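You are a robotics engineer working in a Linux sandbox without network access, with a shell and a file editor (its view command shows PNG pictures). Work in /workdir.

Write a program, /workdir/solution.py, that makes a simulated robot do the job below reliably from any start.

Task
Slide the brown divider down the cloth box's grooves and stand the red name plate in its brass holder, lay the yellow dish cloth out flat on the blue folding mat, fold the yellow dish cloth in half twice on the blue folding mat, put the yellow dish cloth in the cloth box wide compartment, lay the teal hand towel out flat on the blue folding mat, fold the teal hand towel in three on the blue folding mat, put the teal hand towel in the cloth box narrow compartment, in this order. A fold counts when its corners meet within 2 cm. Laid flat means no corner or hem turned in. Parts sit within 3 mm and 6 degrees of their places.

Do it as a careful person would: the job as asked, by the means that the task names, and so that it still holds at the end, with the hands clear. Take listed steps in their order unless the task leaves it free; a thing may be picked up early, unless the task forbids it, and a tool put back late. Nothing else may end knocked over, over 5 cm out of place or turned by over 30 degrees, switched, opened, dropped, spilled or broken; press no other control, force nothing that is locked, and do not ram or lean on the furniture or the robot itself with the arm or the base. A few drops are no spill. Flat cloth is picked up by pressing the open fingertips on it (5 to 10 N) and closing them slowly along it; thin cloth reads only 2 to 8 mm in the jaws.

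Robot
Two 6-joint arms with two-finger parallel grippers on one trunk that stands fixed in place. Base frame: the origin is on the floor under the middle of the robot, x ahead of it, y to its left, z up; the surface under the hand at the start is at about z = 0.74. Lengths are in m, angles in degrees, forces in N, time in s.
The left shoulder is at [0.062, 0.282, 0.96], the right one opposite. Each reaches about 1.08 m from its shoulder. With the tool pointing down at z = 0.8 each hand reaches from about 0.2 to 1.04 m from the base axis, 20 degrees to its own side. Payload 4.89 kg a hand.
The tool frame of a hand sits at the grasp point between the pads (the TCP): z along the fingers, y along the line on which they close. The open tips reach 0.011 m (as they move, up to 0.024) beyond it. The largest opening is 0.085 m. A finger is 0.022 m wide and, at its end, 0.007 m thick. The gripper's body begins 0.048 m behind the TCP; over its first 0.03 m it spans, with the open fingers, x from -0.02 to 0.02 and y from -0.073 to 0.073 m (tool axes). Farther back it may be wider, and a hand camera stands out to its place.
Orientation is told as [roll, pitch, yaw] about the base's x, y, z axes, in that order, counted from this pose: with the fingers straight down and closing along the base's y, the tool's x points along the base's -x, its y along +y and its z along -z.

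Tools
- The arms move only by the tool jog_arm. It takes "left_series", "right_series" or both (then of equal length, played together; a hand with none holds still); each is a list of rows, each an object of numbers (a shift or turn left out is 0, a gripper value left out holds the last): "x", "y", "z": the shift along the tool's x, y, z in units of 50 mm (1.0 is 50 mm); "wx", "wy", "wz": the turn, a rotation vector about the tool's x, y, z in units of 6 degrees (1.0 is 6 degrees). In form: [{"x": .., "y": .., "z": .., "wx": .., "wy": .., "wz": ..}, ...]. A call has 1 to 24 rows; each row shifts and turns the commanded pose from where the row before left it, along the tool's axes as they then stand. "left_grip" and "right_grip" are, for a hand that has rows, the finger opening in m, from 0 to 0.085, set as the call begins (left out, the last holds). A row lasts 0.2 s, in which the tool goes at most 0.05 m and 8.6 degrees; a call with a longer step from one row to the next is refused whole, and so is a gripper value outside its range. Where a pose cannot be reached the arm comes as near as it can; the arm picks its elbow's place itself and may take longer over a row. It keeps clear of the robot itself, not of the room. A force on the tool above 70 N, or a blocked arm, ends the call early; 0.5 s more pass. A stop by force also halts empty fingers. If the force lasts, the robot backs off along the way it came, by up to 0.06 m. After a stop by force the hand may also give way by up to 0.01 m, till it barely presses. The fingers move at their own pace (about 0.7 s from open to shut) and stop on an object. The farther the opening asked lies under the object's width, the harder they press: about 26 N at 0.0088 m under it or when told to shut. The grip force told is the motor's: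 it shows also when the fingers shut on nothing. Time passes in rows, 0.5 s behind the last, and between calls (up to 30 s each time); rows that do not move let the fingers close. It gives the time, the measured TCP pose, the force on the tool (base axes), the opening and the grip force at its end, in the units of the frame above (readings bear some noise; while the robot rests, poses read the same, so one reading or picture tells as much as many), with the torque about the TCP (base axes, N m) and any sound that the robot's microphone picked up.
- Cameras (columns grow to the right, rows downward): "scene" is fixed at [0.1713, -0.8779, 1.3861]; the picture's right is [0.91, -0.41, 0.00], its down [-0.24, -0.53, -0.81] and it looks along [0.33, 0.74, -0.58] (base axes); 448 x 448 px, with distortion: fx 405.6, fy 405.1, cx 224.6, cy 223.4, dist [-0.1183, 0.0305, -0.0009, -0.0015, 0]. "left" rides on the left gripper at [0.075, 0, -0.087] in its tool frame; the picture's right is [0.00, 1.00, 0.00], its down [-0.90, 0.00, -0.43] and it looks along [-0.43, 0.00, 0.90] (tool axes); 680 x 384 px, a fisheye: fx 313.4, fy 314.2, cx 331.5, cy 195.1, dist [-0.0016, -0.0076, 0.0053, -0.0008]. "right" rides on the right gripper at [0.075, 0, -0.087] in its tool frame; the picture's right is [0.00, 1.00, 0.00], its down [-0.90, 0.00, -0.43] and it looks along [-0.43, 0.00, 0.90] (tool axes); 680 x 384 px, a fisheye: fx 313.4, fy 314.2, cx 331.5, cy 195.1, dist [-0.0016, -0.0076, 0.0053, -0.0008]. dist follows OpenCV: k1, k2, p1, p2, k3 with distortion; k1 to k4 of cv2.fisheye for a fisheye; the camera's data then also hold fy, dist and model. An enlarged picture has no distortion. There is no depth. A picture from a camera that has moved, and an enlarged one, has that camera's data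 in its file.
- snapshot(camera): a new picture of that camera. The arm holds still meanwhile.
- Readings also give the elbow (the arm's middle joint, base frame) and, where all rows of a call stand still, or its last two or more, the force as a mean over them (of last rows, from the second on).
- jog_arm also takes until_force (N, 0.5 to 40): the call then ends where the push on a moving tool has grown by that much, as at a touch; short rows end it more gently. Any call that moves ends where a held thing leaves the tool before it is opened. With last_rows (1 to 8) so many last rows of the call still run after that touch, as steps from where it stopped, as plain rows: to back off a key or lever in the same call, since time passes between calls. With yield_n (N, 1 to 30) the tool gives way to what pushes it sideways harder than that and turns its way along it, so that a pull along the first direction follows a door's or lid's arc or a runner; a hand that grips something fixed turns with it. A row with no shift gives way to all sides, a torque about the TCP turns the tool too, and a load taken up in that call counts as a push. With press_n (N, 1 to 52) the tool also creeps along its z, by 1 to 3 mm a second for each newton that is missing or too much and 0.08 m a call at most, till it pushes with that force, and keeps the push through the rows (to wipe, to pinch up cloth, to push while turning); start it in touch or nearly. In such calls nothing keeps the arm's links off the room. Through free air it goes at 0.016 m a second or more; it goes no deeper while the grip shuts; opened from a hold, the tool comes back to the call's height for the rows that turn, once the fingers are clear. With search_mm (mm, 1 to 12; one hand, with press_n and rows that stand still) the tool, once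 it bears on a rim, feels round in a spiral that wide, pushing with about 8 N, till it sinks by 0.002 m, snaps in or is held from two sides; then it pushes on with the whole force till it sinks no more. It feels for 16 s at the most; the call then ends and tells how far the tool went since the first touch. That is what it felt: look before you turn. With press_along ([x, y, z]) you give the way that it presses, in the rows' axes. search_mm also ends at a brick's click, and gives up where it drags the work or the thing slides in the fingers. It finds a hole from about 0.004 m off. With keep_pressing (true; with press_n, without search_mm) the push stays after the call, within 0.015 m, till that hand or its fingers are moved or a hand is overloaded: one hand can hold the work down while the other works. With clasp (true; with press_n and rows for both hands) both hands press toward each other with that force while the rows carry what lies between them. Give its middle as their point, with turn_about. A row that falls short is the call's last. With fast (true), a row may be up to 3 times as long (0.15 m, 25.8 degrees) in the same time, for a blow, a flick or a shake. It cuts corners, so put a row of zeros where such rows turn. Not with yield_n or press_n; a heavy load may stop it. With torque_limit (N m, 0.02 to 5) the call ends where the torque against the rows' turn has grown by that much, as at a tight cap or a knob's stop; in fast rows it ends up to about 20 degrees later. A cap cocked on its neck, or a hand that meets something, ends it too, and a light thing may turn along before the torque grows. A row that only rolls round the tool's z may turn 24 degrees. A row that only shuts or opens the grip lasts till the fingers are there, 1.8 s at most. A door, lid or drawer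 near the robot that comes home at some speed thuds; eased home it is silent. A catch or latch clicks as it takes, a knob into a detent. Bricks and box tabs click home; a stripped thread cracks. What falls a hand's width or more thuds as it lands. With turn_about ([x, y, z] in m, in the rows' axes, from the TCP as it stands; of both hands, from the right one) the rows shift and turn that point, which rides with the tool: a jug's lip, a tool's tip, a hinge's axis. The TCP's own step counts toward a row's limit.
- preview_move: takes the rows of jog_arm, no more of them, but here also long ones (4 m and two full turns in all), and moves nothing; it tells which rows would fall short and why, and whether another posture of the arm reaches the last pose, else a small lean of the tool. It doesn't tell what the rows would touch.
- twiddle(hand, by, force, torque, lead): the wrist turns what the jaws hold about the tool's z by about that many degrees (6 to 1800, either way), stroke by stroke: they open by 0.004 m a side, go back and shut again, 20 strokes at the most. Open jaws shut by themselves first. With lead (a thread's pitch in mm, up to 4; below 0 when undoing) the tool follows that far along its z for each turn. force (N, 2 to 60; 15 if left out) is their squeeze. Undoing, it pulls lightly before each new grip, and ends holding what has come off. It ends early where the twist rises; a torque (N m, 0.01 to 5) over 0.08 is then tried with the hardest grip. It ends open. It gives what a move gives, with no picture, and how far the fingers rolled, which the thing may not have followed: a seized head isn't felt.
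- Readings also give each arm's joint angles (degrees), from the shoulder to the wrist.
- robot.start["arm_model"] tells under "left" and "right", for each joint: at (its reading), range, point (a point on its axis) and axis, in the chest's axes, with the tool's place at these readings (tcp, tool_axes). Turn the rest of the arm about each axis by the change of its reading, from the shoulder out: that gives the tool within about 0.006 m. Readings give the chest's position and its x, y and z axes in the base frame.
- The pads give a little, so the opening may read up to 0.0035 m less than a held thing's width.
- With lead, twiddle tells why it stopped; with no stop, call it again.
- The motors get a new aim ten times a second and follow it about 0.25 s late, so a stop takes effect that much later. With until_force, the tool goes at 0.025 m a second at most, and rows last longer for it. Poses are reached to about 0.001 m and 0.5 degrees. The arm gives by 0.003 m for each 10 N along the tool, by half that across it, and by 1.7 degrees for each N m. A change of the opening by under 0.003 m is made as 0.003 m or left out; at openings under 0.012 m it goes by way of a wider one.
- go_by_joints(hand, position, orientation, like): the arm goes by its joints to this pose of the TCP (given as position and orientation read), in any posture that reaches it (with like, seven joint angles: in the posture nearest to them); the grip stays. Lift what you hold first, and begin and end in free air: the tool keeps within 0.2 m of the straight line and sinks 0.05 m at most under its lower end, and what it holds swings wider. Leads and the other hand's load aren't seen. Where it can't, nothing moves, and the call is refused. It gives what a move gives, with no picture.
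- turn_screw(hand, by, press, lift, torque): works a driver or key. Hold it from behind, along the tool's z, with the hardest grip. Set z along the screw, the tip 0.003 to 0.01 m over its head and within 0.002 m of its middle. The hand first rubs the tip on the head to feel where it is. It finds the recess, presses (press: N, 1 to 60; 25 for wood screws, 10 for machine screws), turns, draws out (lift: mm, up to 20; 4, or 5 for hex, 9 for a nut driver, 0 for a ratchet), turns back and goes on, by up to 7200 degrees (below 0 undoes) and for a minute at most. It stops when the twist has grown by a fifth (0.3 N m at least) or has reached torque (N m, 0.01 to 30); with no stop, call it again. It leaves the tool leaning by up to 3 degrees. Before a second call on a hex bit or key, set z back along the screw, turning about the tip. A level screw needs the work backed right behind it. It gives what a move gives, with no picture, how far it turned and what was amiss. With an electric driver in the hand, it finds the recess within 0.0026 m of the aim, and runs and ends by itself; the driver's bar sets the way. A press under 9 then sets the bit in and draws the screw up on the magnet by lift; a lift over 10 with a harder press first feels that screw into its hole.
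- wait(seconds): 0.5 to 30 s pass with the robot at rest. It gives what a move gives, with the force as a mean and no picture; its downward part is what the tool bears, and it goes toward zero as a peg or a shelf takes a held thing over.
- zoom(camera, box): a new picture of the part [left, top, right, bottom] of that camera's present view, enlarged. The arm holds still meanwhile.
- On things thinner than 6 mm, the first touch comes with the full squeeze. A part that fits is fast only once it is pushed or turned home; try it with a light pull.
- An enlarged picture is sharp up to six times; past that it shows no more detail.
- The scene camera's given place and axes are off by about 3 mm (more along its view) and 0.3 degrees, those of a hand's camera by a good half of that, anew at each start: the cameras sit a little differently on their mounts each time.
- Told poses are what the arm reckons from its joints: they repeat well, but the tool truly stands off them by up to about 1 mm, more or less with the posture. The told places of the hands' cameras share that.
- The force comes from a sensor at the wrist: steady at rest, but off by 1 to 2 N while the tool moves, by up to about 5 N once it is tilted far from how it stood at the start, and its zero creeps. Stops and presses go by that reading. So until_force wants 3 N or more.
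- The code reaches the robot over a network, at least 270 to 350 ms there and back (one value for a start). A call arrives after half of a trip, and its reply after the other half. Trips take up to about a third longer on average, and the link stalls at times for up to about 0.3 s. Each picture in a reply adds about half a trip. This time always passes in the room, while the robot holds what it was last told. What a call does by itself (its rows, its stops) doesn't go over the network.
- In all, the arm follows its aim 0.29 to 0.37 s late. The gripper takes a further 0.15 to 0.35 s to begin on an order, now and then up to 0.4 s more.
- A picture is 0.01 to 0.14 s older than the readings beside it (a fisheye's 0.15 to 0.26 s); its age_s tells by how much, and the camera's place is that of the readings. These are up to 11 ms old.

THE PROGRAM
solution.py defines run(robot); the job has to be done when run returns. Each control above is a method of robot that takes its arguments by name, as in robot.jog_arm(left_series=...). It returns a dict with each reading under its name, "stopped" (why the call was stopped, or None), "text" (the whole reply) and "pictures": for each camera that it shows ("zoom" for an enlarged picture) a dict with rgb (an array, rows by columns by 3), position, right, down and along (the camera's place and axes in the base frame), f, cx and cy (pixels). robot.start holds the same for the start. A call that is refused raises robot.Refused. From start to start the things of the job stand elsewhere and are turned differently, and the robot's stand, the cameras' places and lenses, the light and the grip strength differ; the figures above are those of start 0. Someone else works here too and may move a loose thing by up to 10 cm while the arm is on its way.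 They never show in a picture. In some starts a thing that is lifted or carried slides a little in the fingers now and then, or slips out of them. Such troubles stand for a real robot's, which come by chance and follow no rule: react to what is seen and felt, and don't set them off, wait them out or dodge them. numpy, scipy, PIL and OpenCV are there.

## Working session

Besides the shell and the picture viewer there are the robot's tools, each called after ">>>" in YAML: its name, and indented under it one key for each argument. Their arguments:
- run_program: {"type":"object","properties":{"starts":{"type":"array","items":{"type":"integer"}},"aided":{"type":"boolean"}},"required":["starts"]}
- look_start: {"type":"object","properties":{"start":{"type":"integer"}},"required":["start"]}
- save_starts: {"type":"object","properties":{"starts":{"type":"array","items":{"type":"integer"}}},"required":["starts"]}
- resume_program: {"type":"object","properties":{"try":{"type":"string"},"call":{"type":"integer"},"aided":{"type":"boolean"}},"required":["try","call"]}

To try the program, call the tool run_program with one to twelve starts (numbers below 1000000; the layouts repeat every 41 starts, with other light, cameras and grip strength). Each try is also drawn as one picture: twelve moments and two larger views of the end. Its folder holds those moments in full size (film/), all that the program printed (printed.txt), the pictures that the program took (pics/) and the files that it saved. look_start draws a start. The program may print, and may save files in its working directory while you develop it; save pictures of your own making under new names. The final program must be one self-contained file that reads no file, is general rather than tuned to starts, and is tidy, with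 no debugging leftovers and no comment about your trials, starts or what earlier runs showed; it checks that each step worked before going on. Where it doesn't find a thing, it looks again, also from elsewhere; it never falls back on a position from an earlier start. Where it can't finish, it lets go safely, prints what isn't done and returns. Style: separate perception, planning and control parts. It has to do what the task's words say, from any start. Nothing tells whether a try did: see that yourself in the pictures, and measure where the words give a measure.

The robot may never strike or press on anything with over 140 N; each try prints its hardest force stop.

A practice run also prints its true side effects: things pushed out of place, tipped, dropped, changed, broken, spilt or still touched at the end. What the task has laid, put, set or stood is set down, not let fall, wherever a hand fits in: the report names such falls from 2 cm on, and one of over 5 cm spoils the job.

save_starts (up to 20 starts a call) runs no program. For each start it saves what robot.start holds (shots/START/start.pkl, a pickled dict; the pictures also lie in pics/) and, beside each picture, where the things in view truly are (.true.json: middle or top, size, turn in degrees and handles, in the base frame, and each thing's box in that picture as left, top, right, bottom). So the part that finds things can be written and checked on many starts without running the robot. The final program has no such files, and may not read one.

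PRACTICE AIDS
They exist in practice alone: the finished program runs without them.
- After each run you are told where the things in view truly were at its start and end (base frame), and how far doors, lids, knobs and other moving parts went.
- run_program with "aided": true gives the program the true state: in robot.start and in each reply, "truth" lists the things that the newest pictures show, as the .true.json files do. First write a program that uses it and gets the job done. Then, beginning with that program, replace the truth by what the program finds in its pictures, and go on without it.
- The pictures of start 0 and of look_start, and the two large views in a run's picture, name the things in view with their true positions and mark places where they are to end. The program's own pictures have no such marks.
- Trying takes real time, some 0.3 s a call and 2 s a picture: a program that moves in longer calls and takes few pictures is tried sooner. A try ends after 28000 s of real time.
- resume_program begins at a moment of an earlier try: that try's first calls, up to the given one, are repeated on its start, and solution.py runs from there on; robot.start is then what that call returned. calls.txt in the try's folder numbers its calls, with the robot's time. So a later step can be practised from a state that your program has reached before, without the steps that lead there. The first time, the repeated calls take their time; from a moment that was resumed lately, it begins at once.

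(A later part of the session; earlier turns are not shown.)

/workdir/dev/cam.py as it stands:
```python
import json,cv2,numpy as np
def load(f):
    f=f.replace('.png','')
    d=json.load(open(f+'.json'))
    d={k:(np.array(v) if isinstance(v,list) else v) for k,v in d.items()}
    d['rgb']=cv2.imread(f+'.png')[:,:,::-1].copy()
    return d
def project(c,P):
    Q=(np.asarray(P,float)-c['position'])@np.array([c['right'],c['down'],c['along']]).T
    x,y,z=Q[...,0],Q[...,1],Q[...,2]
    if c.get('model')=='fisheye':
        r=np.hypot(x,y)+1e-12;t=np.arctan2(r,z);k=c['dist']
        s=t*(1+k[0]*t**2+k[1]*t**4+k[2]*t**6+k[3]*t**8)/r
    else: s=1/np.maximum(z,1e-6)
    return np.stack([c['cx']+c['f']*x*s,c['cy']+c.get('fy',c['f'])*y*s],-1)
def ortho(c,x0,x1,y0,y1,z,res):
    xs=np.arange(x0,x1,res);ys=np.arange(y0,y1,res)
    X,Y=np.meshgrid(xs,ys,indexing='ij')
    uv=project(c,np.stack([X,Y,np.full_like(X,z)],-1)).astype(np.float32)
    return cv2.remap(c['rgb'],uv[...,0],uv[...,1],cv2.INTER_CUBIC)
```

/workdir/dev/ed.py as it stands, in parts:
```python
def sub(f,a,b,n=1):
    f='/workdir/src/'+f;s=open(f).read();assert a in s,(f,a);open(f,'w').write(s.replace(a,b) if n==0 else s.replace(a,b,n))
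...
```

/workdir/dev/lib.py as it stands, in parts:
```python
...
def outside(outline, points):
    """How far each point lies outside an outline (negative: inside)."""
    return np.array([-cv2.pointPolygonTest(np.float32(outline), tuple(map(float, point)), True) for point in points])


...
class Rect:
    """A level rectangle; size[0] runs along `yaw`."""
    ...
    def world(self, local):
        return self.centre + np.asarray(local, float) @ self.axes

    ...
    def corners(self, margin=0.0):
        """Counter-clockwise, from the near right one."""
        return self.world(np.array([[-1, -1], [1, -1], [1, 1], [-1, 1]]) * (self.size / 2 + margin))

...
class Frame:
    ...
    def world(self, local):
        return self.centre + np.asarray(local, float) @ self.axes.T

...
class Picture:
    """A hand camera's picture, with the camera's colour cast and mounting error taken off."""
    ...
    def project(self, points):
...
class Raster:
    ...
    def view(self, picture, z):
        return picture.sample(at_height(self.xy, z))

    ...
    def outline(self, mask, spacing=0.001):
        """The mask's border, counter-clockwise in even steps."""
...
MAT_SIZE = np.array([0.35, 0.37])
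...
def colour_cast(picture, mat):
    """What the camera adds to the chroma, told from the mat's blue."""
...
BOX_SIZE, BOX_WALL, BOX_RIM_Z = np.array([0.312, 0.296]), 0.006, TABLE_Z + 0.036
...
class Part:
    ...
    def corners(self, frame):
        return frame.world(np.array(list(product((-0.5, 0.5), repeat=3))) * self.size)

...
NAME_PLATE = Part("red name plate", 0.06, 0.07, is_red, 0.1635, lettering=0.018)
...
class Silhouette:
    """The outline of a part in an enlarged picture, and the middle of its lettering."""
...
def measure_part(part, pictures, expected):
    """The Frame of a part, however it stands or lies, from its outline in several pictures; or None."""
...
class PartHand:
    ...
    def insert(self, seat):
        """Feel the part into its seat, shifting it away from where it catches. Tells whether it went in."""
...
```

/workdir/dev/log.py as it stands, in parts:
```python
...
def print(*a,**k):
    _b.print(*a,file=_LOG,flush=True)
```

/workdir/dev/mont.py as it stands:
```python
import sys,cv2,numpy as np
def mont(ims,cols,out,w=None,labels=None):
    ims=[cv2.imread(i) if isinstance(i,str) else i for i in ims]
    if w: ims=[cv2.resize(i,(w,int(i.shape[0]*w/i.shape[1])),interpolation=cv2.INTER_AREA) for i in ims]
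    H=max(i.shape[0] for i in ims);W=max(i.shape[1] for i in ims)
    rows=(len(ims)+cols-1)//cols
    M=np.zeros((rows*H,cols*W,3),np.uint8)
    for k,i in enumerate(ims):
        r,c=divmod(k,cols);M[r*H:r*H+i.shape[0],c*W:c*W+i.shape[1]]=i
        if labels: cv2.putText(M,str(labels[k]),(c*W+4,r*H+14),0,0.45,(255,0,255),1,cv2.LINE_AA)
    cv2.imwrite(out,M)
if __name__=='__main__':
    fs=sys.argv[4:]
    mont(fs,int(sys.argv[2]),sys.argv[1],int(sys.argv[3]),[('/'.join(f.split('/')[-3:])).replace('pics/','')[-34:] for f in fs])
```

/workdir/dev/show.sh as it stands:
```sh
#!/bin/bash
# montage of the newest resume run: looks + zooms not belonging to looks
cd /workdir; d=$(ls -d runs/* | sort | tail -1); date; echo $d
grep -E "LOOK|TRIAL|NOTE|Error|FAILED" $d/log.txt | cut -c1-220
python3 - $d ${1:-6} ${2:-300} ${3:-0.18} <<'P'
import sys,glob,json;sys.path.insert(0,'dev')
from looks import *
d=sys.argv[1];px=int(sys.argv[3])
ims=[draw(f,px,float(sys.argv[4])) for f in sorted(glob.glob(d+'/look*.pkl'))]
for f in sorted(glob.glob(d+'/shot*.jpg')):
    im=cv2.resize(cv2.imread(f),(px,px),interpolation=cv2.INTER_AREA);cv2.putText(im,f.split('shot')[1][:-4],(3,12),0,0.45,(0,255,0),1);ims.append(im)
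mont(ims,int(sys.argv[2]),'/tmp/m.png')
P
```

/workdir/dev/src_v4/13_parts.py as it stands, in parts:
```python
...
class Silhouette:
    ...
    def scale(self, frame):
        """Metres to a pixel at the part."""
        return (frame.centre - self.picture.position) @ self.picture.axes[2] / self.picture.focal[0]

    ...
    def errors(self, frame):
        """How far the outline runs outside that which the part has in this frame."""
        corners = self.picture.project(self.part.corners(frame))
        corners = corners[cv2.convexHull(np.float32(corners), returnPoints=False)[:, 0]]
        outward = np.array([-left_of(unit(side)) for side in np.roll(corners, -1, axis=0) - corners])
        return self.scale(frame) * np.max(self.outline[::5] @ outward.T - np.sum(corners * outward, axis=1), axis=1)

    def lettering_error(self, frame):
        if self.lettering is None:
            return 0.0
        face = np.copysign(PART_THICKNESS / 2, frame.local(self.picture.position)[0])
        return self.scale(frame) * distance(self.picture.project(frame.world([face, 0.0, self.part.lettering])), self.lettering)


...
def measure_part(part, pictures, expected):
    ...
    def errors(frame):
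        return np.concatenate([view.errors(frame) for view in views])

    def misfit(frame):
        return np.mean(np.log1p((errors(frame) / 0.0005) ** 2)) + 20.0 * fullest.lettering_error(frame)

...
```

```bash
cd /workdir && cat > /tmp/p19.py <<'E'
import sys;sys.path.insert(0,'dev')
from lib import *
from cam import load
d='runs/063_start19/pics/'
mat=Rect(np.array([0.57,0.02]),MAT_SIZE,0.0);box=Rect(mat.world([0.0075,-0.35]),BOX_SIZE,0.0)
cast=colour_cast(Picture(load(d+'010_right')),mat)
pics=[Picture(load(d+n+'_zoom'),cast) for n in ('116','118','121')]
seat=NAME_PLATE.seat(box)
f=measure_part(NAME_PLATE,pics,seat);print(f, seat)
ims=[]
for p in pics:
    s=Silhouette(NAME_PLATE,p);im=np.ascontiguousarray(p.data['rgb'][:,:,::-1]);print(s.area,s.lettering)
    cv2.polylines(im,[s.outline],True,(0,255,0),1)
    if s.lettering is not None: cv2.circle(im,tuple(np.int32(s.lettering)),5,(255,0,0),2)
    for c in p.project(NAME_PLATE.corners(f)): cv2.circle(im,tuple(np.int32(c)),3,(0,255,255),1)
    ims.append(cv2.resize(im,(600,600)))
cv2.imwrite('/tmp/m.png',np.hstack(ims))
E
python3 /tmp/p19.py
```

```text
Frame(centre=array([ 0.74490955, -0.32161945,  0.7864901 ]), axes=array([[ 0.99924865, -0.03865186,  0.00285661],
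       [ 0.00345336,  0.01538099, -0.99987574],
       [ 0.03860312,  0.99913435,  0.01550292]])) Frame(centre=array([ 0.741, -0.33 ,  0.781]), axes=array([[1., 0., 0.],
       [0., 1., 0.],
       [0., 0., 1.]]))
15320.5 None
9924.0 None
32337.5 [333.88020833 327.59188988]
```

View /tmp/m.png

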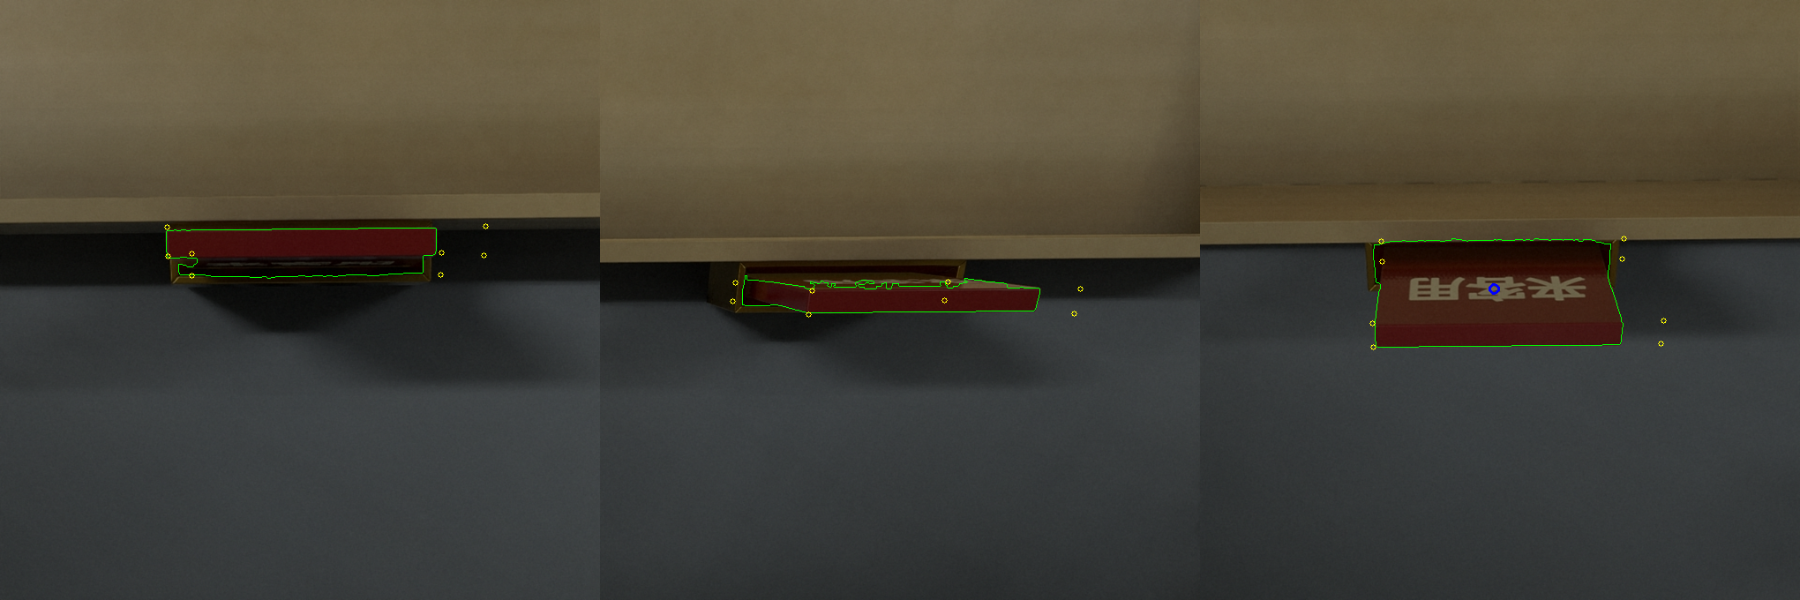

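```bash
cd /workdir && cat dev/ed.py && python3 - <<'E'
import sys;sys.path.insert(0,'dev')
from ed import *
sub('src/13_parts.py','''    def lettering_error(self, frame):''','''    def top_error(self, frame):
        """How far the part's four highest corners, which nothing hides, lie outside the outline."""
        corners = self.part.corners(frame)
        top = self.picture.project(corners[np.argsort(corners[:, 2])[4:]])
        return self.scale(frame) * outside(cv2.convexHull(self.outline), top).clip(0).mean()

    def lettering_error(self, frame):''')
sub('src/13_parts.py','''        return np.mean(np.log1p((errors(frame) / 0.0005) ** 2)) + 20.0 * fullest.lettering_error(frame)''','''        return (np.mean(np.log1p((errors(frame) / 0.0005) ** 2)) + 20.0 * fullest.lettering_error(frame)
                + 200.0 * np.mean([view.top_error(frame) for view in views]))''')
E
dev/build.sh; python3 /tmp/p19.py; ls dev/*.py | xargs grep -l measure_part; ls /tmp/*.py
```

```text
def sub(f,a,b,n=1):
    f='/workdir/src/'+f;s=open(f).read();assert a in s,(f,a);open(f,'w').write(s.replace(a,b) if n==0 else s.replace(a,b,n))
def cut(f,a,b,new):
    "replace from marker a up to (not including) marker b (None: to the end)"
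    f='/workdir/src/'+f;s=open(f).read();i=s.index(a);j=len(s) if b is None else s.index(b,i+1);open(f,'w').write(s[:i]+new+s[j:])
built
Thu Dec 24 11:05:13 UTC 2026
Frame(centre=array([ 0.74490955, -0.32161945,  0.7864901 ]), axes=array([[ 0.99924865, -0.03865186,  0.00285661],
       [ 0.00345336,  0.01538099, -0.99987574],
       [ 0.03860312,  0.99913435,  0.01550292]])) Frame(centre=array([ 0.741, -0.33 ,  0.781]), axes=array([[1., 0., 0.],
       [0., 1., 0.],
       [0., 0., 1.]]))
15320.5 None
9924.0 None
32337.5 [333.88020833 327.59188988]
dev/lib.py
dev/r3.py
dev/r4.py
dev/t18.py
/tmp/a.py
/tmp/d.py
/tmp/e.py
/tmp/f.py
/tmp/p19.py
/tmp/t.py
/tmp/tx.py
/tmp/v.pyTraceback (most recent call last):
  File "<stdin>", line 3, in <module>
  File "/workdir/dev/ed.py", line 2, in sub
    f='/workdir/src/'+f;s=open(f).read();assert a in s,(f,a);open(f,'w').write(s.replace(a,b) if n==0 else s.replace(a,b,n))
                          ~~~~^^^
FileNotFoundError: [Errno 2] No such file or directory: '/workdir/src/src/13_parts.py'
```

```bash
cd /workdir && python3 - <<'E'
import sys;sys.path.insert(0,'dev')
from ed import *
sub('13_parts.py','''    def lettering_error(self, frame):''','''    def top_error(self, frame):
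        """How far the part's four highest corners, which nothing hides, lie outside the outline."""
        corners = self.part.corners(frame)
        top = self.picture.project(corners[np.argsort(corners[:, 2])[4:]])
        return self.scale(frame) * outside(cv2.convexHull(self.outline), top).clip(0).mean()

    def lettering_error(self, frame):''')
sub('13_parts.py','''        return np.mean(np.log1p((errors(frame) / 0.0005) ** 2)) + 20.0 * fullest.lettering_error(frame)''','''        return (np.mean(np.log1p((errors(frame) / 0.0005) ** 2)) + 20.0 * fullest.lettering_error(frame)
                + 200.0 * np.mean([view.top_error(frame) for view in views]))''')
E
dev/build.sh; python3 /tmp/p19.py; cat dev/r3.py dev/r4.py
```

```text
built
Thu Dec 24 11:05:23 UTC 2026
Frame(centre=array([ 0.74524416, -0.32622775,  0.78438451]), axes=array([[-0.99863361,  0.01286727, -0.0506492 ],
       [-0.01238808, -0.9998756 , -0.00976356],
       [-0.05076853, -0.00912277,  0.99866878]])) Frame(centre=array([ 0.741, -0.33 ,  0.781]), axes=array([[1., 0., 0.],
       [0., 1., 0.],
       [0., 0., 1.]]))
15320.5 None
9924.0 None
32337.5 [333.88020833 327.59188988]
import sys,pickle,time;sys.path.insert(0,'/workdir/dev')
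from lib import *
for s in (0,1,7,3,2,5,9,8,10,12,15,16):
    R=pickle.load(open('runs/031_start%d/rigid.pkl'%s,'rb'));t0=time.time()
    mat=Rect(R['mat'][0],np.array([.35,.37]),R['mat'][2])
    m,mat=mounting_error([Picture(R['cal'][k],R['cal'][k]['cast']) for k in (1,3,5)],mat)
    P=lambda d:Picture(d,d['cast'],m)
    rb=spot_box(P(R['box']),mat);b=measure_box(P(R['box']),rb)
    line='%2d box rough %s %.1f stay %s moved %s'%(s,((rb.centre-b.centre)*1e3).round(),rb.yaw,[int(box_stayed(P(R['cal'][k]),b)) for k in (1,3,5)],[int(box_stayed(P(R['cal'][k]),replace(b,centre=b.centre+0.007))) for k in (1,3,5)])
    for part in (DIVIDER,NAME_PLATE):
        t=[t for t in R['rest']['truth'] if t['name']==part.name][0]
        r=spot_part(part,P(R['rest']),mat);f=r and measure_part(part,P(R['rest']),r)
        for q in (r,f): line+=' | '+('%5.1f %5.1f %5.2f'%(*(q.centre-t['centre'][:2])*1e3,q.yaw-t['yaw']-90) if q else 'none')
    print(line,'%.1fs'%(time.time()-t0))
import sys,pickle,glob,time;sys.path.insert(0,'/workdir/dev')
from lib import *
from mont import mont
ims=[]
sel=sys.argv[1:]
for f in sorted(glob.glob('runs/033_*/parts.pkl')):
    o=pickle.load(open(f,'rb'));s=f.split('start')[1][:2]
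    for k,(n,t,pics,c) in enumerate(o['sets']):
        if sel and s+'.%d'%k not in sel: continue
        part=DIVIDER if n[0]=='b' else NAME_PLATE
        ps=[Picture(d,o['cast']['right'],o['mount']['right']) for d in pics]
        t0=time.time();fr=measure_part(part,ps)
        if fr is None: print(s,k,n[0],'None')
        else:
            e=np.concatenate([Silhouette(part,p).errors(fr) for p in ps]);z=part.corners(fr)[:,2]
            print(s,k,n[0],'d',((fr.centre-t['centre'])*1000).round(1),'yaw %.1f'%wrap(bearing(fr.axes[:,1])-t['yaw'],period=180),'tilt %.1f/%d'%(np.degrees(np.arccos(fr.axes[2,2] if part.lettering else abs(fr.axes[2,2]))),t['tilt']),'z',((np.array([z.min(),z.max()])-t['foot_top_z'])*1000).round(1),'in %.2f med %.2f'%(np.mean(abs(e)<0.001),np.median(e)*1000),'%.1fs'%(time.time()-t0))
        if sel:
            for p in ps:
                im=np.clip(p.rgb*(215/np.percentile(p.rgb,99)),0,255).astype(np.uint8)[:,:,::-1].copy();v=Silhouette(part,p)
                cv2.polylines(im,[v.outline],True,(0,255,0),1)
                if fr is not None: cv2.polylines(im,[np.int32(cv2.convexHull(np.float32(p.project(part.corners(fr)))))],True,(255,255,0),1)
                x,y,w,h=cv2.boundingRect(v.outline);y0=int(np.clip(y+h/2-150,0,380));ims.append(cv2.resize(im[y0:y0+300],(544,240),interpolation=cv2.INTER_AREA))
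if ims: mont(ims,3,'/tmp/m.png')
```

```bash
cd /workdir && sed -i 's/fr=measure_part(part,ps)/fr=measure_part(part,ps,Frame(np.zeros(3),np.eye(3)))/' dev/r4.py && time python3 dev/r4.py | cut -c1-130
```

```text
17 0 b d [0.4 0.1 1.7] yaw 0.3 tilt 0.7/0 z [1.1 1.3] in 0.69 med -0.46 1.5s
17 1 b d [ 0.1 -0.1  2.3] yaw -0.1 tilt 1.5/0 z [1.7 1.9] in 0.79 med -0.58 0.9s
17 2 r d [ 0.6 -0.5  1.8] yaw 0.5 tilt 1.5/0 z [1.6 2.1] in 0.79 med -0.24 1.7s
17 3 r d [ 0.5 -0.4  1.2] yaw -0.1 tilt 0.1/0 z [1.2 1.2] in 1.00 med -0.21 1.2s
19 0 b d [1.1 1.9 1.9] yaw 0.7 tilt 1.0/0 z [1.1 1.7] in 0.55 med -0.32 1.1s
19 1 b d [0.3 1.4 3.1] yaw 0.5 tilt 86.0/92 z [2.1 3. ] in 0.73 med -0.53 1.2s
19 2 r d [0.7 2.1 1.8] yaw 1.0 tilt 0.8/0 z [1.7 2. ] in 0.78 med -0.35 1.1s
19 3 r None
20 0 b d [0.9 2.5 0.8] yaw 0.3 tilt 1.4/0 z [0.  0.5] in 0.80 med -0.23 1.3s
21 0 b d [2.1 0.4 0.2] yaw -0.2 tilt 1.6/0 z [-0.6  0.1] in 0.70 med -0.15 1.5s
21 1 b d [0.6 0.5 1.2] yaw -0.1 tilt 11.8/12 z [1.3 1. ] in 0.90 med -0.26 2.0s
21 2 r d [1.4 0.1 1.6] yaw 0.0 tilt 0.7/0 z [1.5 1.8] in 0.72 med -0.36 1.1s
21 3 r d [ 1.4 -0.4  1.3] yaw -0.3 tilt 89.6/90 z [0.6 2. ] in 0.71 med -0.18 1.7s
23 0 b d [0.6 1.2 0.3] yaw 0.1 tilt 1.8/0 z [-0.4  0. ] in 0.66 med -0.01 1.4s
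23 1 b d [0.3 1.6 0.4] yaw 0.2 tilt 1.6/0 z [-0.3  0.2] in 0.74 med -0.04 1.0s
23 2 r d [0.2 2.4 0. ] yaw 0.2 tilt 1.7/0 z [-0.2  0.3] in 0.78 med -0.07 1.2s
23 3 r d [-1.3  1.1  1.5] yaw 1.1 tilt 31.1/30 z [2. 2.] in 0.68 med -0.05 1.0s
24 0 b d [0.3 0.4 2. ] yaw -0.3 tilt 1.2/0 z [1.  1.9] in 0.81 med -0.20 1.8s
24 1 b d [-0.2  1.1  0.6] yaw 0.1 tilt 84.0/87 z [-1.1  1.2] in 0.89 med -0.22 1.6s
24 2 r d [0.  0.7 1.6] yaw 0.1 tilt 0.5/0 z [1.4 1.7] in 0.84 med -0.30 1.3s
24 3 r d [-0.1  0.2  0.1] yaw 0.2 tilt 0.2/0 z [0.1 0.2] in 1.00 med -0.19 0.8s
25 0 b d [3.8 0.2 1.6] yaw 0.0 tilt 1.1/0 z [0.7 1.5] in 0.68 med -0.38 1.2s
25 1 b d [2.9 0.5 2. ] yaw -0.1 tilt 10.2/10 z [0.9 2.2] in 0.88 med -0.21 1.0s
25 2 r d [3.5 0.4 2.1] yaw 0.3 tilt 1.6/0 z [1.8 2.3] in 0.79 med -0.22 1.0s
25 3 r d [2.9 0.9 1.8] yaw -0.3 tilt 122.4/122 z [1.3 2.3] in 0.82 med -0.18 0.8s
26 0 b d [1.7 1.7 1. ] yaw -0.4 tilt 1.4/0 z [0.2 0.7] in 0.73 med -0.24 0.9s
26 1 b d [1.4 2.2 0.7] yaw -0.5 tilt 7.8/8 z [0.5 0.9] in 0.87 med -0.35 1.1s
26 2 r d [1.7 1.5 2.5] yaw -0.2 tilt 1.7/0 z [2.2 2.8] in 0.77 med -0.32 1.7s
26 3 r d [1.3 0.6 2.3] yaw 0.0 tilt 106.9/106 z [1.8 2.8] in 0.94 med -0.33 1.0s
27 0 b d [ 3.1  2.2 -0.7] yaw 0.4 tilt 2.4/0 z [-1.4 -1. ] in 0.60 med 0.20 0.9s
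27 1 b d [2.2 2.3 0.3] yaw -0.3 tilt 7.2/7 z [-0.3  0.9] in 0.81 med -0.41 0.9s
27 2 r d [2.8 1.3 1.7] yaw 0.9 tilt 2.6/0 z [1.2 2.2] in 0.78 med -0.32 1.8s
27 3 r d [1.6 1.9 0.5] yaw -45.5 tilt 90.7/90 z [0.1 1. ] in 0.92 med -0.24 1.1s
28 0 b d [2.8 0.7 1.1] yaw -0.1 tilt 0.8/0 z [0.5 0.6] in 0.77 med -0.21 1.8s
28 1 b d [ 2.9  1.5 -0.5] yaw -0.3 tilt 6.9/6 z [-1.5  0.4] in 0.83 med -0.02 1.0s
28 2 r d [ 1.8 -0.4  1.4] yaw -0.4 tilt 0.3/0 z [1.3 1.5] in 0.70 med -0.08 1.0s
28 3 r d [2.1 1.4 0.9] yaw -0.6 tilt 0.1/0 z [0.9 0.9] in 1.00 med -0.21 0.9s
29 0 b d [ 1.1 -0.2  0.2] yaw -0.0 tilt 1.2/0 z [-0.3 -0.2] in 0.74 med -0.17 1.4s
29 1 b d [ 0.2 -1.1  1.4] yaw 0.5 tilt 1.0/0 z [0.3 1.5] in 0.84 med -0.48 1.7s
29 2 r d [ 1.6 -0.   1. ] yaw 0.2 tilt 2.6/0 z [0.7 1.3] in 0.81 med -0.25 1.9s
29 3 r d [ 1.4 -0.1 -0.1] yaw 0.0 tilt 90.8/90 z [-0.6  0.5] in 0.98 med -0.12 1.0s
34 0 b d [1.1 1.6 1.8] yaw 0.1 tilt 2.3/0 z [0.5 2.1] in 0.72 med 0.17 1.0s
34 1 b d [1.3 0.8 3.5] yaw -0.6 tilt 1.0/0 z [2.7 3.3] in 0.97 med -0.33 1.3s
34 2 r d [2.1 1.7 2. ] yaw 0.2 tilt 2.2/0 z [1.7 2.2] in 0.66 med -0.18 1.4s
34 3 r d [0.6 1.6 1.5] yaw -0.8 tilt 0.4/0 z [1.4 1.5] in 0.73 med -0.03 1.7s
real	1m2.519s
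user	0m53.363s
sys	0m0.916s
```

```bash
cd /workdir && ls runs | tail -8; dev/show.sh 4 450 0.18; cat runs/066*/printed.txt; cat runs/065*/printed.txt; cat dev/looks.py dev/sumlog.py
```

```text
063_start21
063_start22
063_start23
063_start4
063_start6
064_start7
065_start7
066_start7
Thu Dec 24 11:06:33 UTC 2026
runs/066_start7
LOOK 0 y call 10 area 0.498 len [280. 143. 283. 141.] cd [-1.  1.  1.  5.] sd [1. 0. 1. 1.] ([[0.37, -0.018, 0.743], [0.657, -0.017, 0.743], [0.658, -0.016, 0.745], [0.378, -0.019, 0.758]], 0.51, 0.758)
NOTE l6.7/r5.6
NOTE l2.4/r2.4
LOOK 1 y call 40 area 0.242 len [135. 142. 138. 145.] cd [3. 1. 2. 7.] sd [1. 0. 0. 1.] ([[0.37, -0.018, 0.743], [0.381, -0.018, 0.758], [0.377, -0.018, 0.754], [0.376, -0.019, 0.753]], 0.27, 0.759)
start 370,-18,1 657,-17,1 658,-16,3 378,-19,16 [24.3, 24.3]
[('right', 91, [2.0, 0.0]), ('left', -89, [2.0, 0.0])]
pinched 370,-18,1 630,-20,1 632,-17,14 379,-19,16 [6.7, 5.6]
over 370,-18,1 440,-21,7 440,-18,20 378,-19,16 [6.7, 5.6]
open 370,-18,1 437,-18,19 412,-18,14 379,-19,16 [50.4, 49.9]
clasped 370,-18,1 422,-19,20 422,-19,17 379,-19,16 [2.4, 2.4]
laid 370,-18,1 388,-20,26 388,-20,23 377,-19,15 [2.4, 2.4]
released 370,-18,1 381,-18,16 377,-18,12 376,-19,11 [45.1, 44.8]
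start [[386, -241, 11], [669, -238, 1], [669, 48, 1], [387, 43, 11]] [24.8, 24.3]
clasped [[398, -241, 15], [669, -238, 1], [669, 48, 1], [399, 43, 15]] [1.6, 1.6]
hanging [[490, -239, 314], [527, -237, 30], [523, 46, 32], [491, 44, 315]] [1.6, 1.6]
laid [[628, -238, 22], [354, -238, 2], [354, 50, 1], [627, 42, 22]] [1.6, 1.6]
released [[641, -238, 4], [354, -238, 2], [354, 50, 1], [640, 43, 5]] [45.6, 45.6]
flat [[641, -238, 4], [354, -238, 2], [354, 50, 1], [640, 43, 5]] [45.6, 45.6]
half [[666, -13, 1], [378, -17, 1], [376, -15, 2], [662, -17, 9]] [24.3, 23.7]
import sys,glob,pickle;sys.path.insert(0,'/workdir/dev')
from lib import *
from mont import mont
def load_look(f):
    r=pickle.load(open(f,'rb'))
    for d in r['pics']:
        if isinstance(d['rgb'],bytes): d['rgb']=cv2.imdecode(np.frombuffer(d['rgb'],np.uint8),1)
    r['P']=[Picture(d,r['cast']) for d in r['pics']]
    r['cl']=DISH_CLOTH if r['cloth'][0]=='y' else HAND_TOWEL
    r['bx']=Rect(r['box'][0],BOX_SIZE,r['box'][1]) if 'box' in r else Rect(np.array([0.,-2]),BOX_SIZE,0.)
    return r
def shape_of(r): return measure_cloth(r['cl'],r['P'],r['frame'],r.get('z',MAT_Z),r['bx'])
def draw(f,px=300,half=0.22,height=False,centre=None):
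    r=load_look(f);z=r.get('z',MAT_Z)
    sh=shape_of(r)
    c=(r['frame'].min(0)+r['frame'].max(0))/2 if centre is None else centre
    if half is None: half=np.ptp(r['frame'],axis=0).max()/2
    ra=Raster([c-half,c+half-1e-6],2*half/px/2)
    im=ra.view(r['P'][0],z)
    im=np.clip(im*(200/np.percentile(im,99)),0,255).astype(np.uint8)[:,:,::-1]
    if height and sh is not None:
        H=sh.raster.read(sh.heights,ra.xy);M=sh.raster.read(sh.mask,ra.xy)>.5
        im=np.where(M[...,None],cv2.applyColorMap(np.clip((H+0.004)/height*255,0,255).astype(np.uint8),cv2.COLORMAP_TURBO),im)
    im=cv2.resize(im,(px,px),interpolation=cv2.INTER_AREA)
    q=lambda p:tuple(int(v) for v in ((np.array(p[:2])-ra.origin)/ra.step/2)[::-1])
    if r['truth']:
        for p in r['truth']['own_corners']: cv2.circle(im,q(p),2,(0,0,255),-1)
    if sh is not None:
      for v in sh.vertices:
        cv2.circle(im,q(v.point),5,(255,255,255),1)
        if v.cornerness>0.05: cv2.putText(im,'%d'%min(9,v.cornerness*10),q(v.point-0.02*v.inward),0,0.4,(255,255,255),1)
    for p,d in r['pinches']: cv2.line(im,q(p-0.011*d),q(p+0.011*d),(255,0,255),2)
    lab=f.split('start')[1].replace('/look','').replace('.pkl','')+(' %.2f'%r['truth']['lies_open'] if r['truth'] else '')+' c%d'%r['call']+' '+r.get('note','')
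    cv2.putText(im,lab,(3,12),0,0.42,(0,255,0),1,cv2.LINE_AA)
    return im
if __name__=='__main__':
    cols=int(sys.argv[1]);px=int(sys.argv[2]);ims=[]
    for g in sys.argv[3:]:
        ims+= [draw(f,px) for f in sorted(glob.glob(g if g.endswith('pkl') else g+'/look*.pkl'))]
        if not g.endswith('pkl'):
            while len(ims)%cols: ims.append(np.zeros((px,px,3),np.uint8))
    mont(ims,cols,'/tmp/m.png')
import sys,re,ast
import numpy as np
def rows(path):
    out=[]
    for l in open(path):
        l=l.rstrip()
        if l.startswith('LOOK'): out.append([l,[]])
        elif l.startswith('NOTE') and out: out[-1][1].append(l[5:])
        elif re.match(r'(Stopped|Done: fold|Traceback|\w*Error)',l): out.append([l,[]])
    return out
def spread(c,name):
    c=np.array(c)
    if name=='y':
        d=np.linalg.norm(c[:,None]-c[None],axis=2);dx=np.linalg.norm(c[:,None,:2]-c[None,:,:2],axis=2)
        if d.max()<0.12: return 'Q %d(xy %d)'%(1000*d.max(),1000*dx.max())
        p=min(([(0,1),(2,3)],[(0,3),(1,2)]),key=lambda p:max(d[a] for a in p))
        if max(d[a] for a in p)<0.08: return 'H '+'/'.join('%d'%(1000*d[a]) for a in p)
    return ''
allr='-a' in sys.argv
for p in [a for a in sys.argv[1:] if a[0]!='-']:
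    print('==',p);R=rows(p+'/log.txt');prev=False;n=0
    for l,notes in R:
        if not l.startswith('LOOK'): print('  ',l[:110]);continue
        key=any(re.match('F1|F2|F3|STOW|UNFOLD|CLEAR|FIX',x) for x in notes)
        m=re.match(r'LOOK (\d+) (\w) call (\d+) area ([\d.]+) len \[(.*?)\] cd \[(.*?)\] sd \[(.*?)\] (.*)',l)
        if key or prev or allr:
            try: t=ast.literal_eval(m[8])
            except Exception: t=None
            f=lambda s:' '.join(x.rstrip('.') for x in s.split())
            print('  ',('(+%d) '%n if n else '')+m[1],m[2],'c'+m[3],m[4],'['+f(m[5])+']','sd',max(float(x) for x in m[7].split()),spread(t[0],m[2]) if t else '','top %d'%((t[2]-.742)*1000) if t else '',' '.join(notes).replace('s s','ss').replace('s s','ss'));n=0
        else: n+=1
        prev=key or (prev and bool(notes) and float(m[4])<0.56 and 'UNFOLD' not in notes and False)
```

View /tmp/m.png

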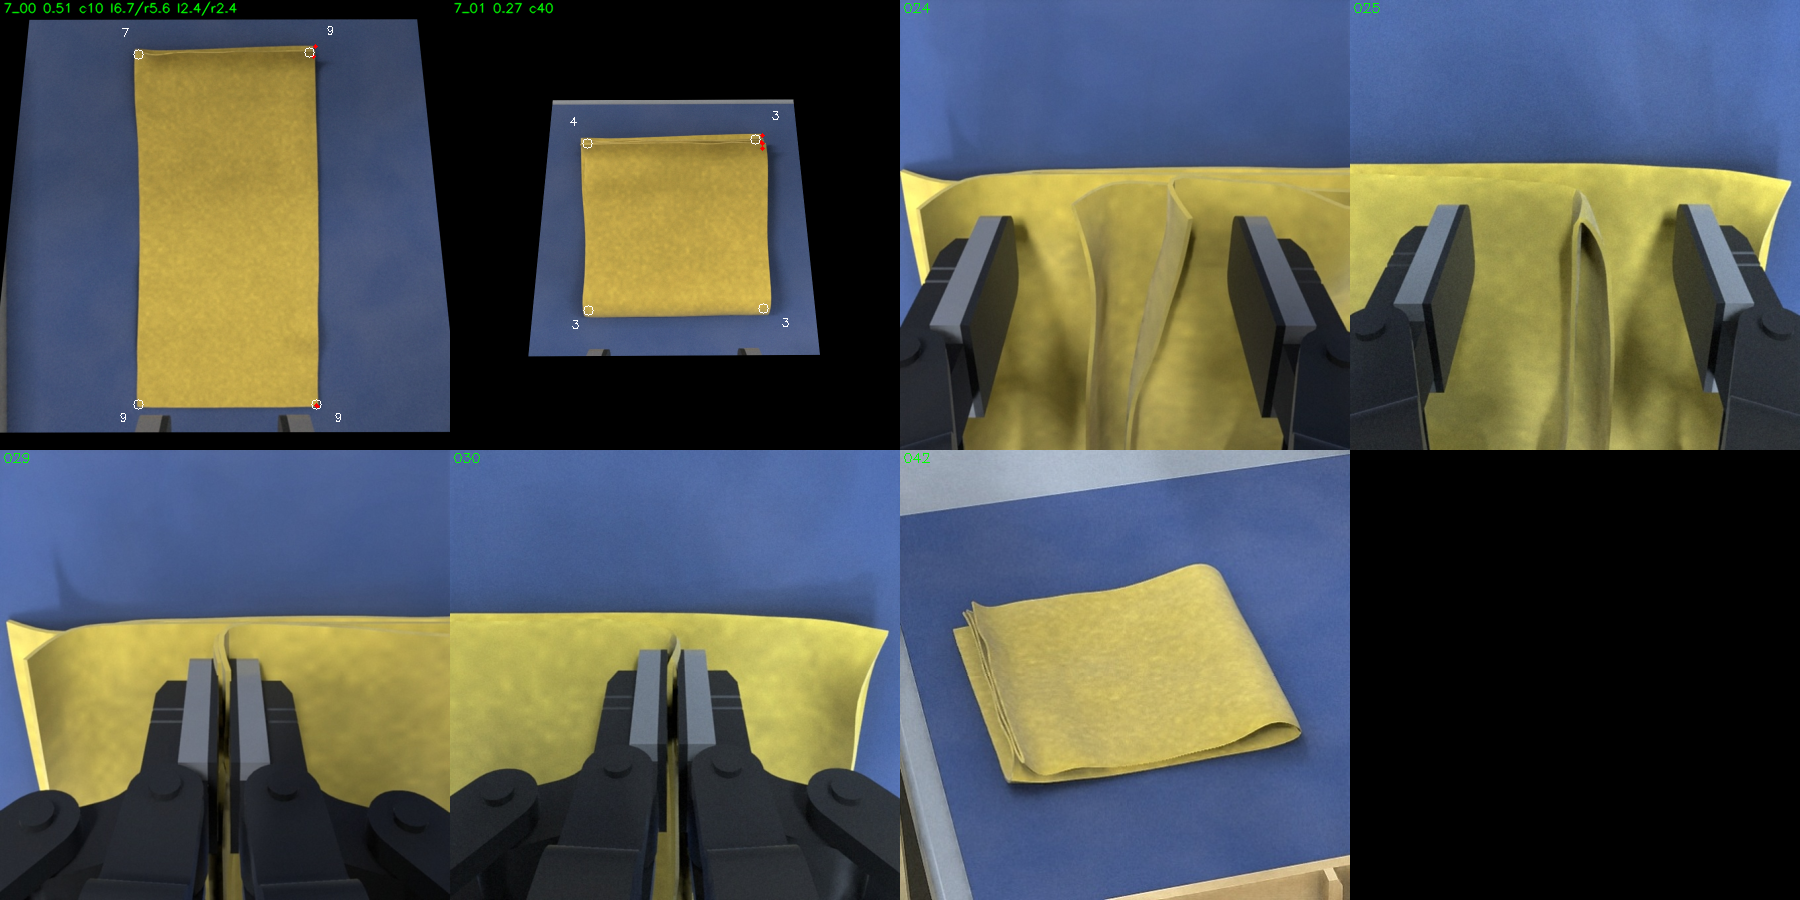

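```bash
cd /workdir && cat dev/pleats.py | head -30; python3 dev/sumlog.py runs/06[0-3]_start* runs/05*_start* 2>/dev/null | grep -E "==| t " | grep -B1 -A1 -E "F3" | cut -c1-120 | head -90
```

```text
import sys;sys.path.insert(0,'/workdir/dev')
from looks import *
for d in sys.argv[1:]:
    prev=''
    for f in sorted(glob.glob(d+'/look*.pkl')):
        r=pickle.load(open(f,'rb'));p=prev;prev=r['note']
        if r['cloth'][0]!='t' or not ('pleat' in p or 'stow' in p or 'dab' in p) or not r['truth']: continue
        r=load_look(f);sh=measure_cloth(r['cl'],r['P'],r['frame'],r['z']);s=Sheet(sh.outline)
        c=np.array(r['truth']['own_corners']);b=Rect.around(s.corners);L=b.local(c);Q=b.local(s.corners)
        if b.size[1]<0.22: continue
        o=np.argsort(L[:,0]);e=[]
        for k in o:
            q=Q[np.linalg.norm(Q-L[k],axis=1).argmin()];e.append('%3.0f,%3.0f z%2.0f'%(*((abs(q)-abs(L[k]))*1e3),(c[k,2]-r['z'])*1e3))
        print(f.split('start')[1].replace('/look','')[:-4],p[:5],(s.lengths*1e3).round(),' | '.join(e))
== runs/063_start13
   (+13) 27 t c587 0.997 [244 247 247 245] sd 4.0  top 10 F3 l4.8/r2.9
   28 t c604 0.367 [89 245 95 242] sd 8.0  top 16 STOW l0.0/r1.9 !FAIL
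--
   31 t c670 0.365 [121 237 68 249] sd 12.0  top 24 l2.9/r2.9
   (+11) 43 t c914 0.989 [243 246 245 243] sd 3.0  top 12 F3 l2.4/r4.8
   44 t c931 0.338 [69 245 99 240] sd 7.0  top 23 STOW l8.4/r2.9
--
== runs/063_start18
   (+7) 14 t c398 1.003 [245 246 243 249] sd 2.0  top 14 F3 l2.1/r2.1
   15 t c415 0.321 [83 248 75 246] sd 2.0  top 25 STOW l5.3/r4.4
--
== runs/063_start20
   (+10) 19 t c460 1.001 [245 241 246 250] sd 1.0  top 14 F3 l4.8/r3.2
   20 t c478 0.333 [89 243 76 252] sd 8.0  top 24 STOW l5.2/r6.4
--
== runs/063_start21
   (+3) 12 t c349 0.999 [239 247 248 247] sd 3.0  top 14 F3 l2.7/r4.5
   13 t c366 0.341 [75 245 97 244] sd 5.0  top 25 STOW l5.3/r3.5
--
   15 t c412 0.467 [102 196 182 204] sd 11.0  top 38 l2.5/r3.5
   (+2) 18 t c471 0.980 [238 246 252 238] sd 4.0  top 13 F3 l3.5/r8.0
   19 t c489 0.312 [82 240 76 242] sd 7.0  top 24 STOW l3.2/r3.2
--
== runs/063_start4
   (+6) 17 t c478 0.992 [245 240 244 249] sd 3.0  top 15 F3 l4.5/r5.1
   18 t c496 0.334 [66 255 96 244] sd 8.0  top 24 STOW l4.0/r6.1
--
   20 t c543 0.530 [253 213 182 88] sd 5.0  top 26 l2.9/r8.3
   (+3) 24 t c635 0.996 [246 242 248 245] sd 3.0  top 16 F3 l2.4/r4.0
   25 t c652 0.349 [72 247 99 246] sd 7.0  top 20 STOW l8.0/r6.7
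```

```bash
cd /workdir && python3 - <<'E'
import re,glob,ast,numpy as np,collections
H={'y':[],'t':[]}
for f in glob.glob('runs/0[3-6]*/log.txt'):
    for l in open(f):
        m=re.match(r'LOOK (\d+) (\w) call (\d+) area ([\d.]+) len \[(.*?)\] cd \[(.*?)\] sd \[(.*?)\] (.*)',l)
        if m and float(m[4])>0.95:
            try: t=ast.literal_eval(m[8])
            except: continue
            if t: H[m[2]]+=[round((c[2]-.742)*1000) for c in t[0]]
for k in H: print(k,sorted(collections.Counter(H[k]).items()))
E
ls shots/0/pics; python3 -c "
import json;d=json.load(open('/workdir/shots/0/pics/000_scene.true.json'));print([t for t in (d if isinstance(d,list) else d['things']) if 'teal' in t['name'] or 'yellow' in t['name'] or 'compartment' in t['name']])"
```

```text
y [(1, 117), (2, 10), (3, 17), (4, 10), (5, 16), (6, 8), (7, 4), (8, 8), (9, 10), (10, 22), (11, 31), (12, 17), (13, 6), (14, 7), (15, 6), (16, 4), (17, 6), (18, 8), (19, 1), (20, 4), (21, 2), (22, 1), (27, 1)]
t [(-1, 1), (1, 69), (2, 10), (3, 6), (4, 7), (5, 5), (6, 5), (7, 9), (8, 10), (9, 8), (10, 9), (11, 10), (12, 6), (13, 9), (14, 6), (15, 3), (16, 4), (17, 2), (18, 1), (21, 2), (22, 1), (27, 1)]
000_left.json
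000_left.png
000_left.true.json
000_right.json
000_right.png
000_right.true.json
000_scene.json
000_scene.png
000_scene.true.json
[{'name': 'yellow dish cloth', 'centre': [0.49, 0.266, 0.76], 'corners': [[0.421, 0.26, 0.764], [0.522, 0.184, 0.746], [0.564, 0.331, 0.743], [0.505, 0.369, 0.741]], 'top_z': 0.797, 'own_corners': [[0.451, 0.293, 0.741], [0.48, 0.198, 0.747], [0.558, 0.242, 0.741], [0.505, 0.369, 0.741]], 'lies_open': 0.23, 'box': [150, 156, 193, 182]}, {'name': 'cloth box wide compartment', 'top': [0.587, -0.38, 0.746], 'size': [0.28, 0.179], 'yaw': -90.0}, {'name': 'teal hand towel', 'centre': [0.691, 0.291, 0.754], 'corners': [[0.627, 0.211, 0.741], [0.752, 0.17, 0.747], [0.734, 0.39, 0.741], [0.685, 0.426, 0.741]], 'top_z': 0.788, 'own_corners': [[0.685, 0.426, 0.741], [0.767, 0.296, 0.741], [0.752, 0.17, 0.747], [0.609, 0.3, 0.741]], 'lies_open': 0.43, 'box': [202, 142, 253, 174]}, {'name': 'cloth box narrow compartment', 'top': [0.433, -0.38, 0.746], 'size': [0.28, 0.113], 'yaw': -90.0}]
```

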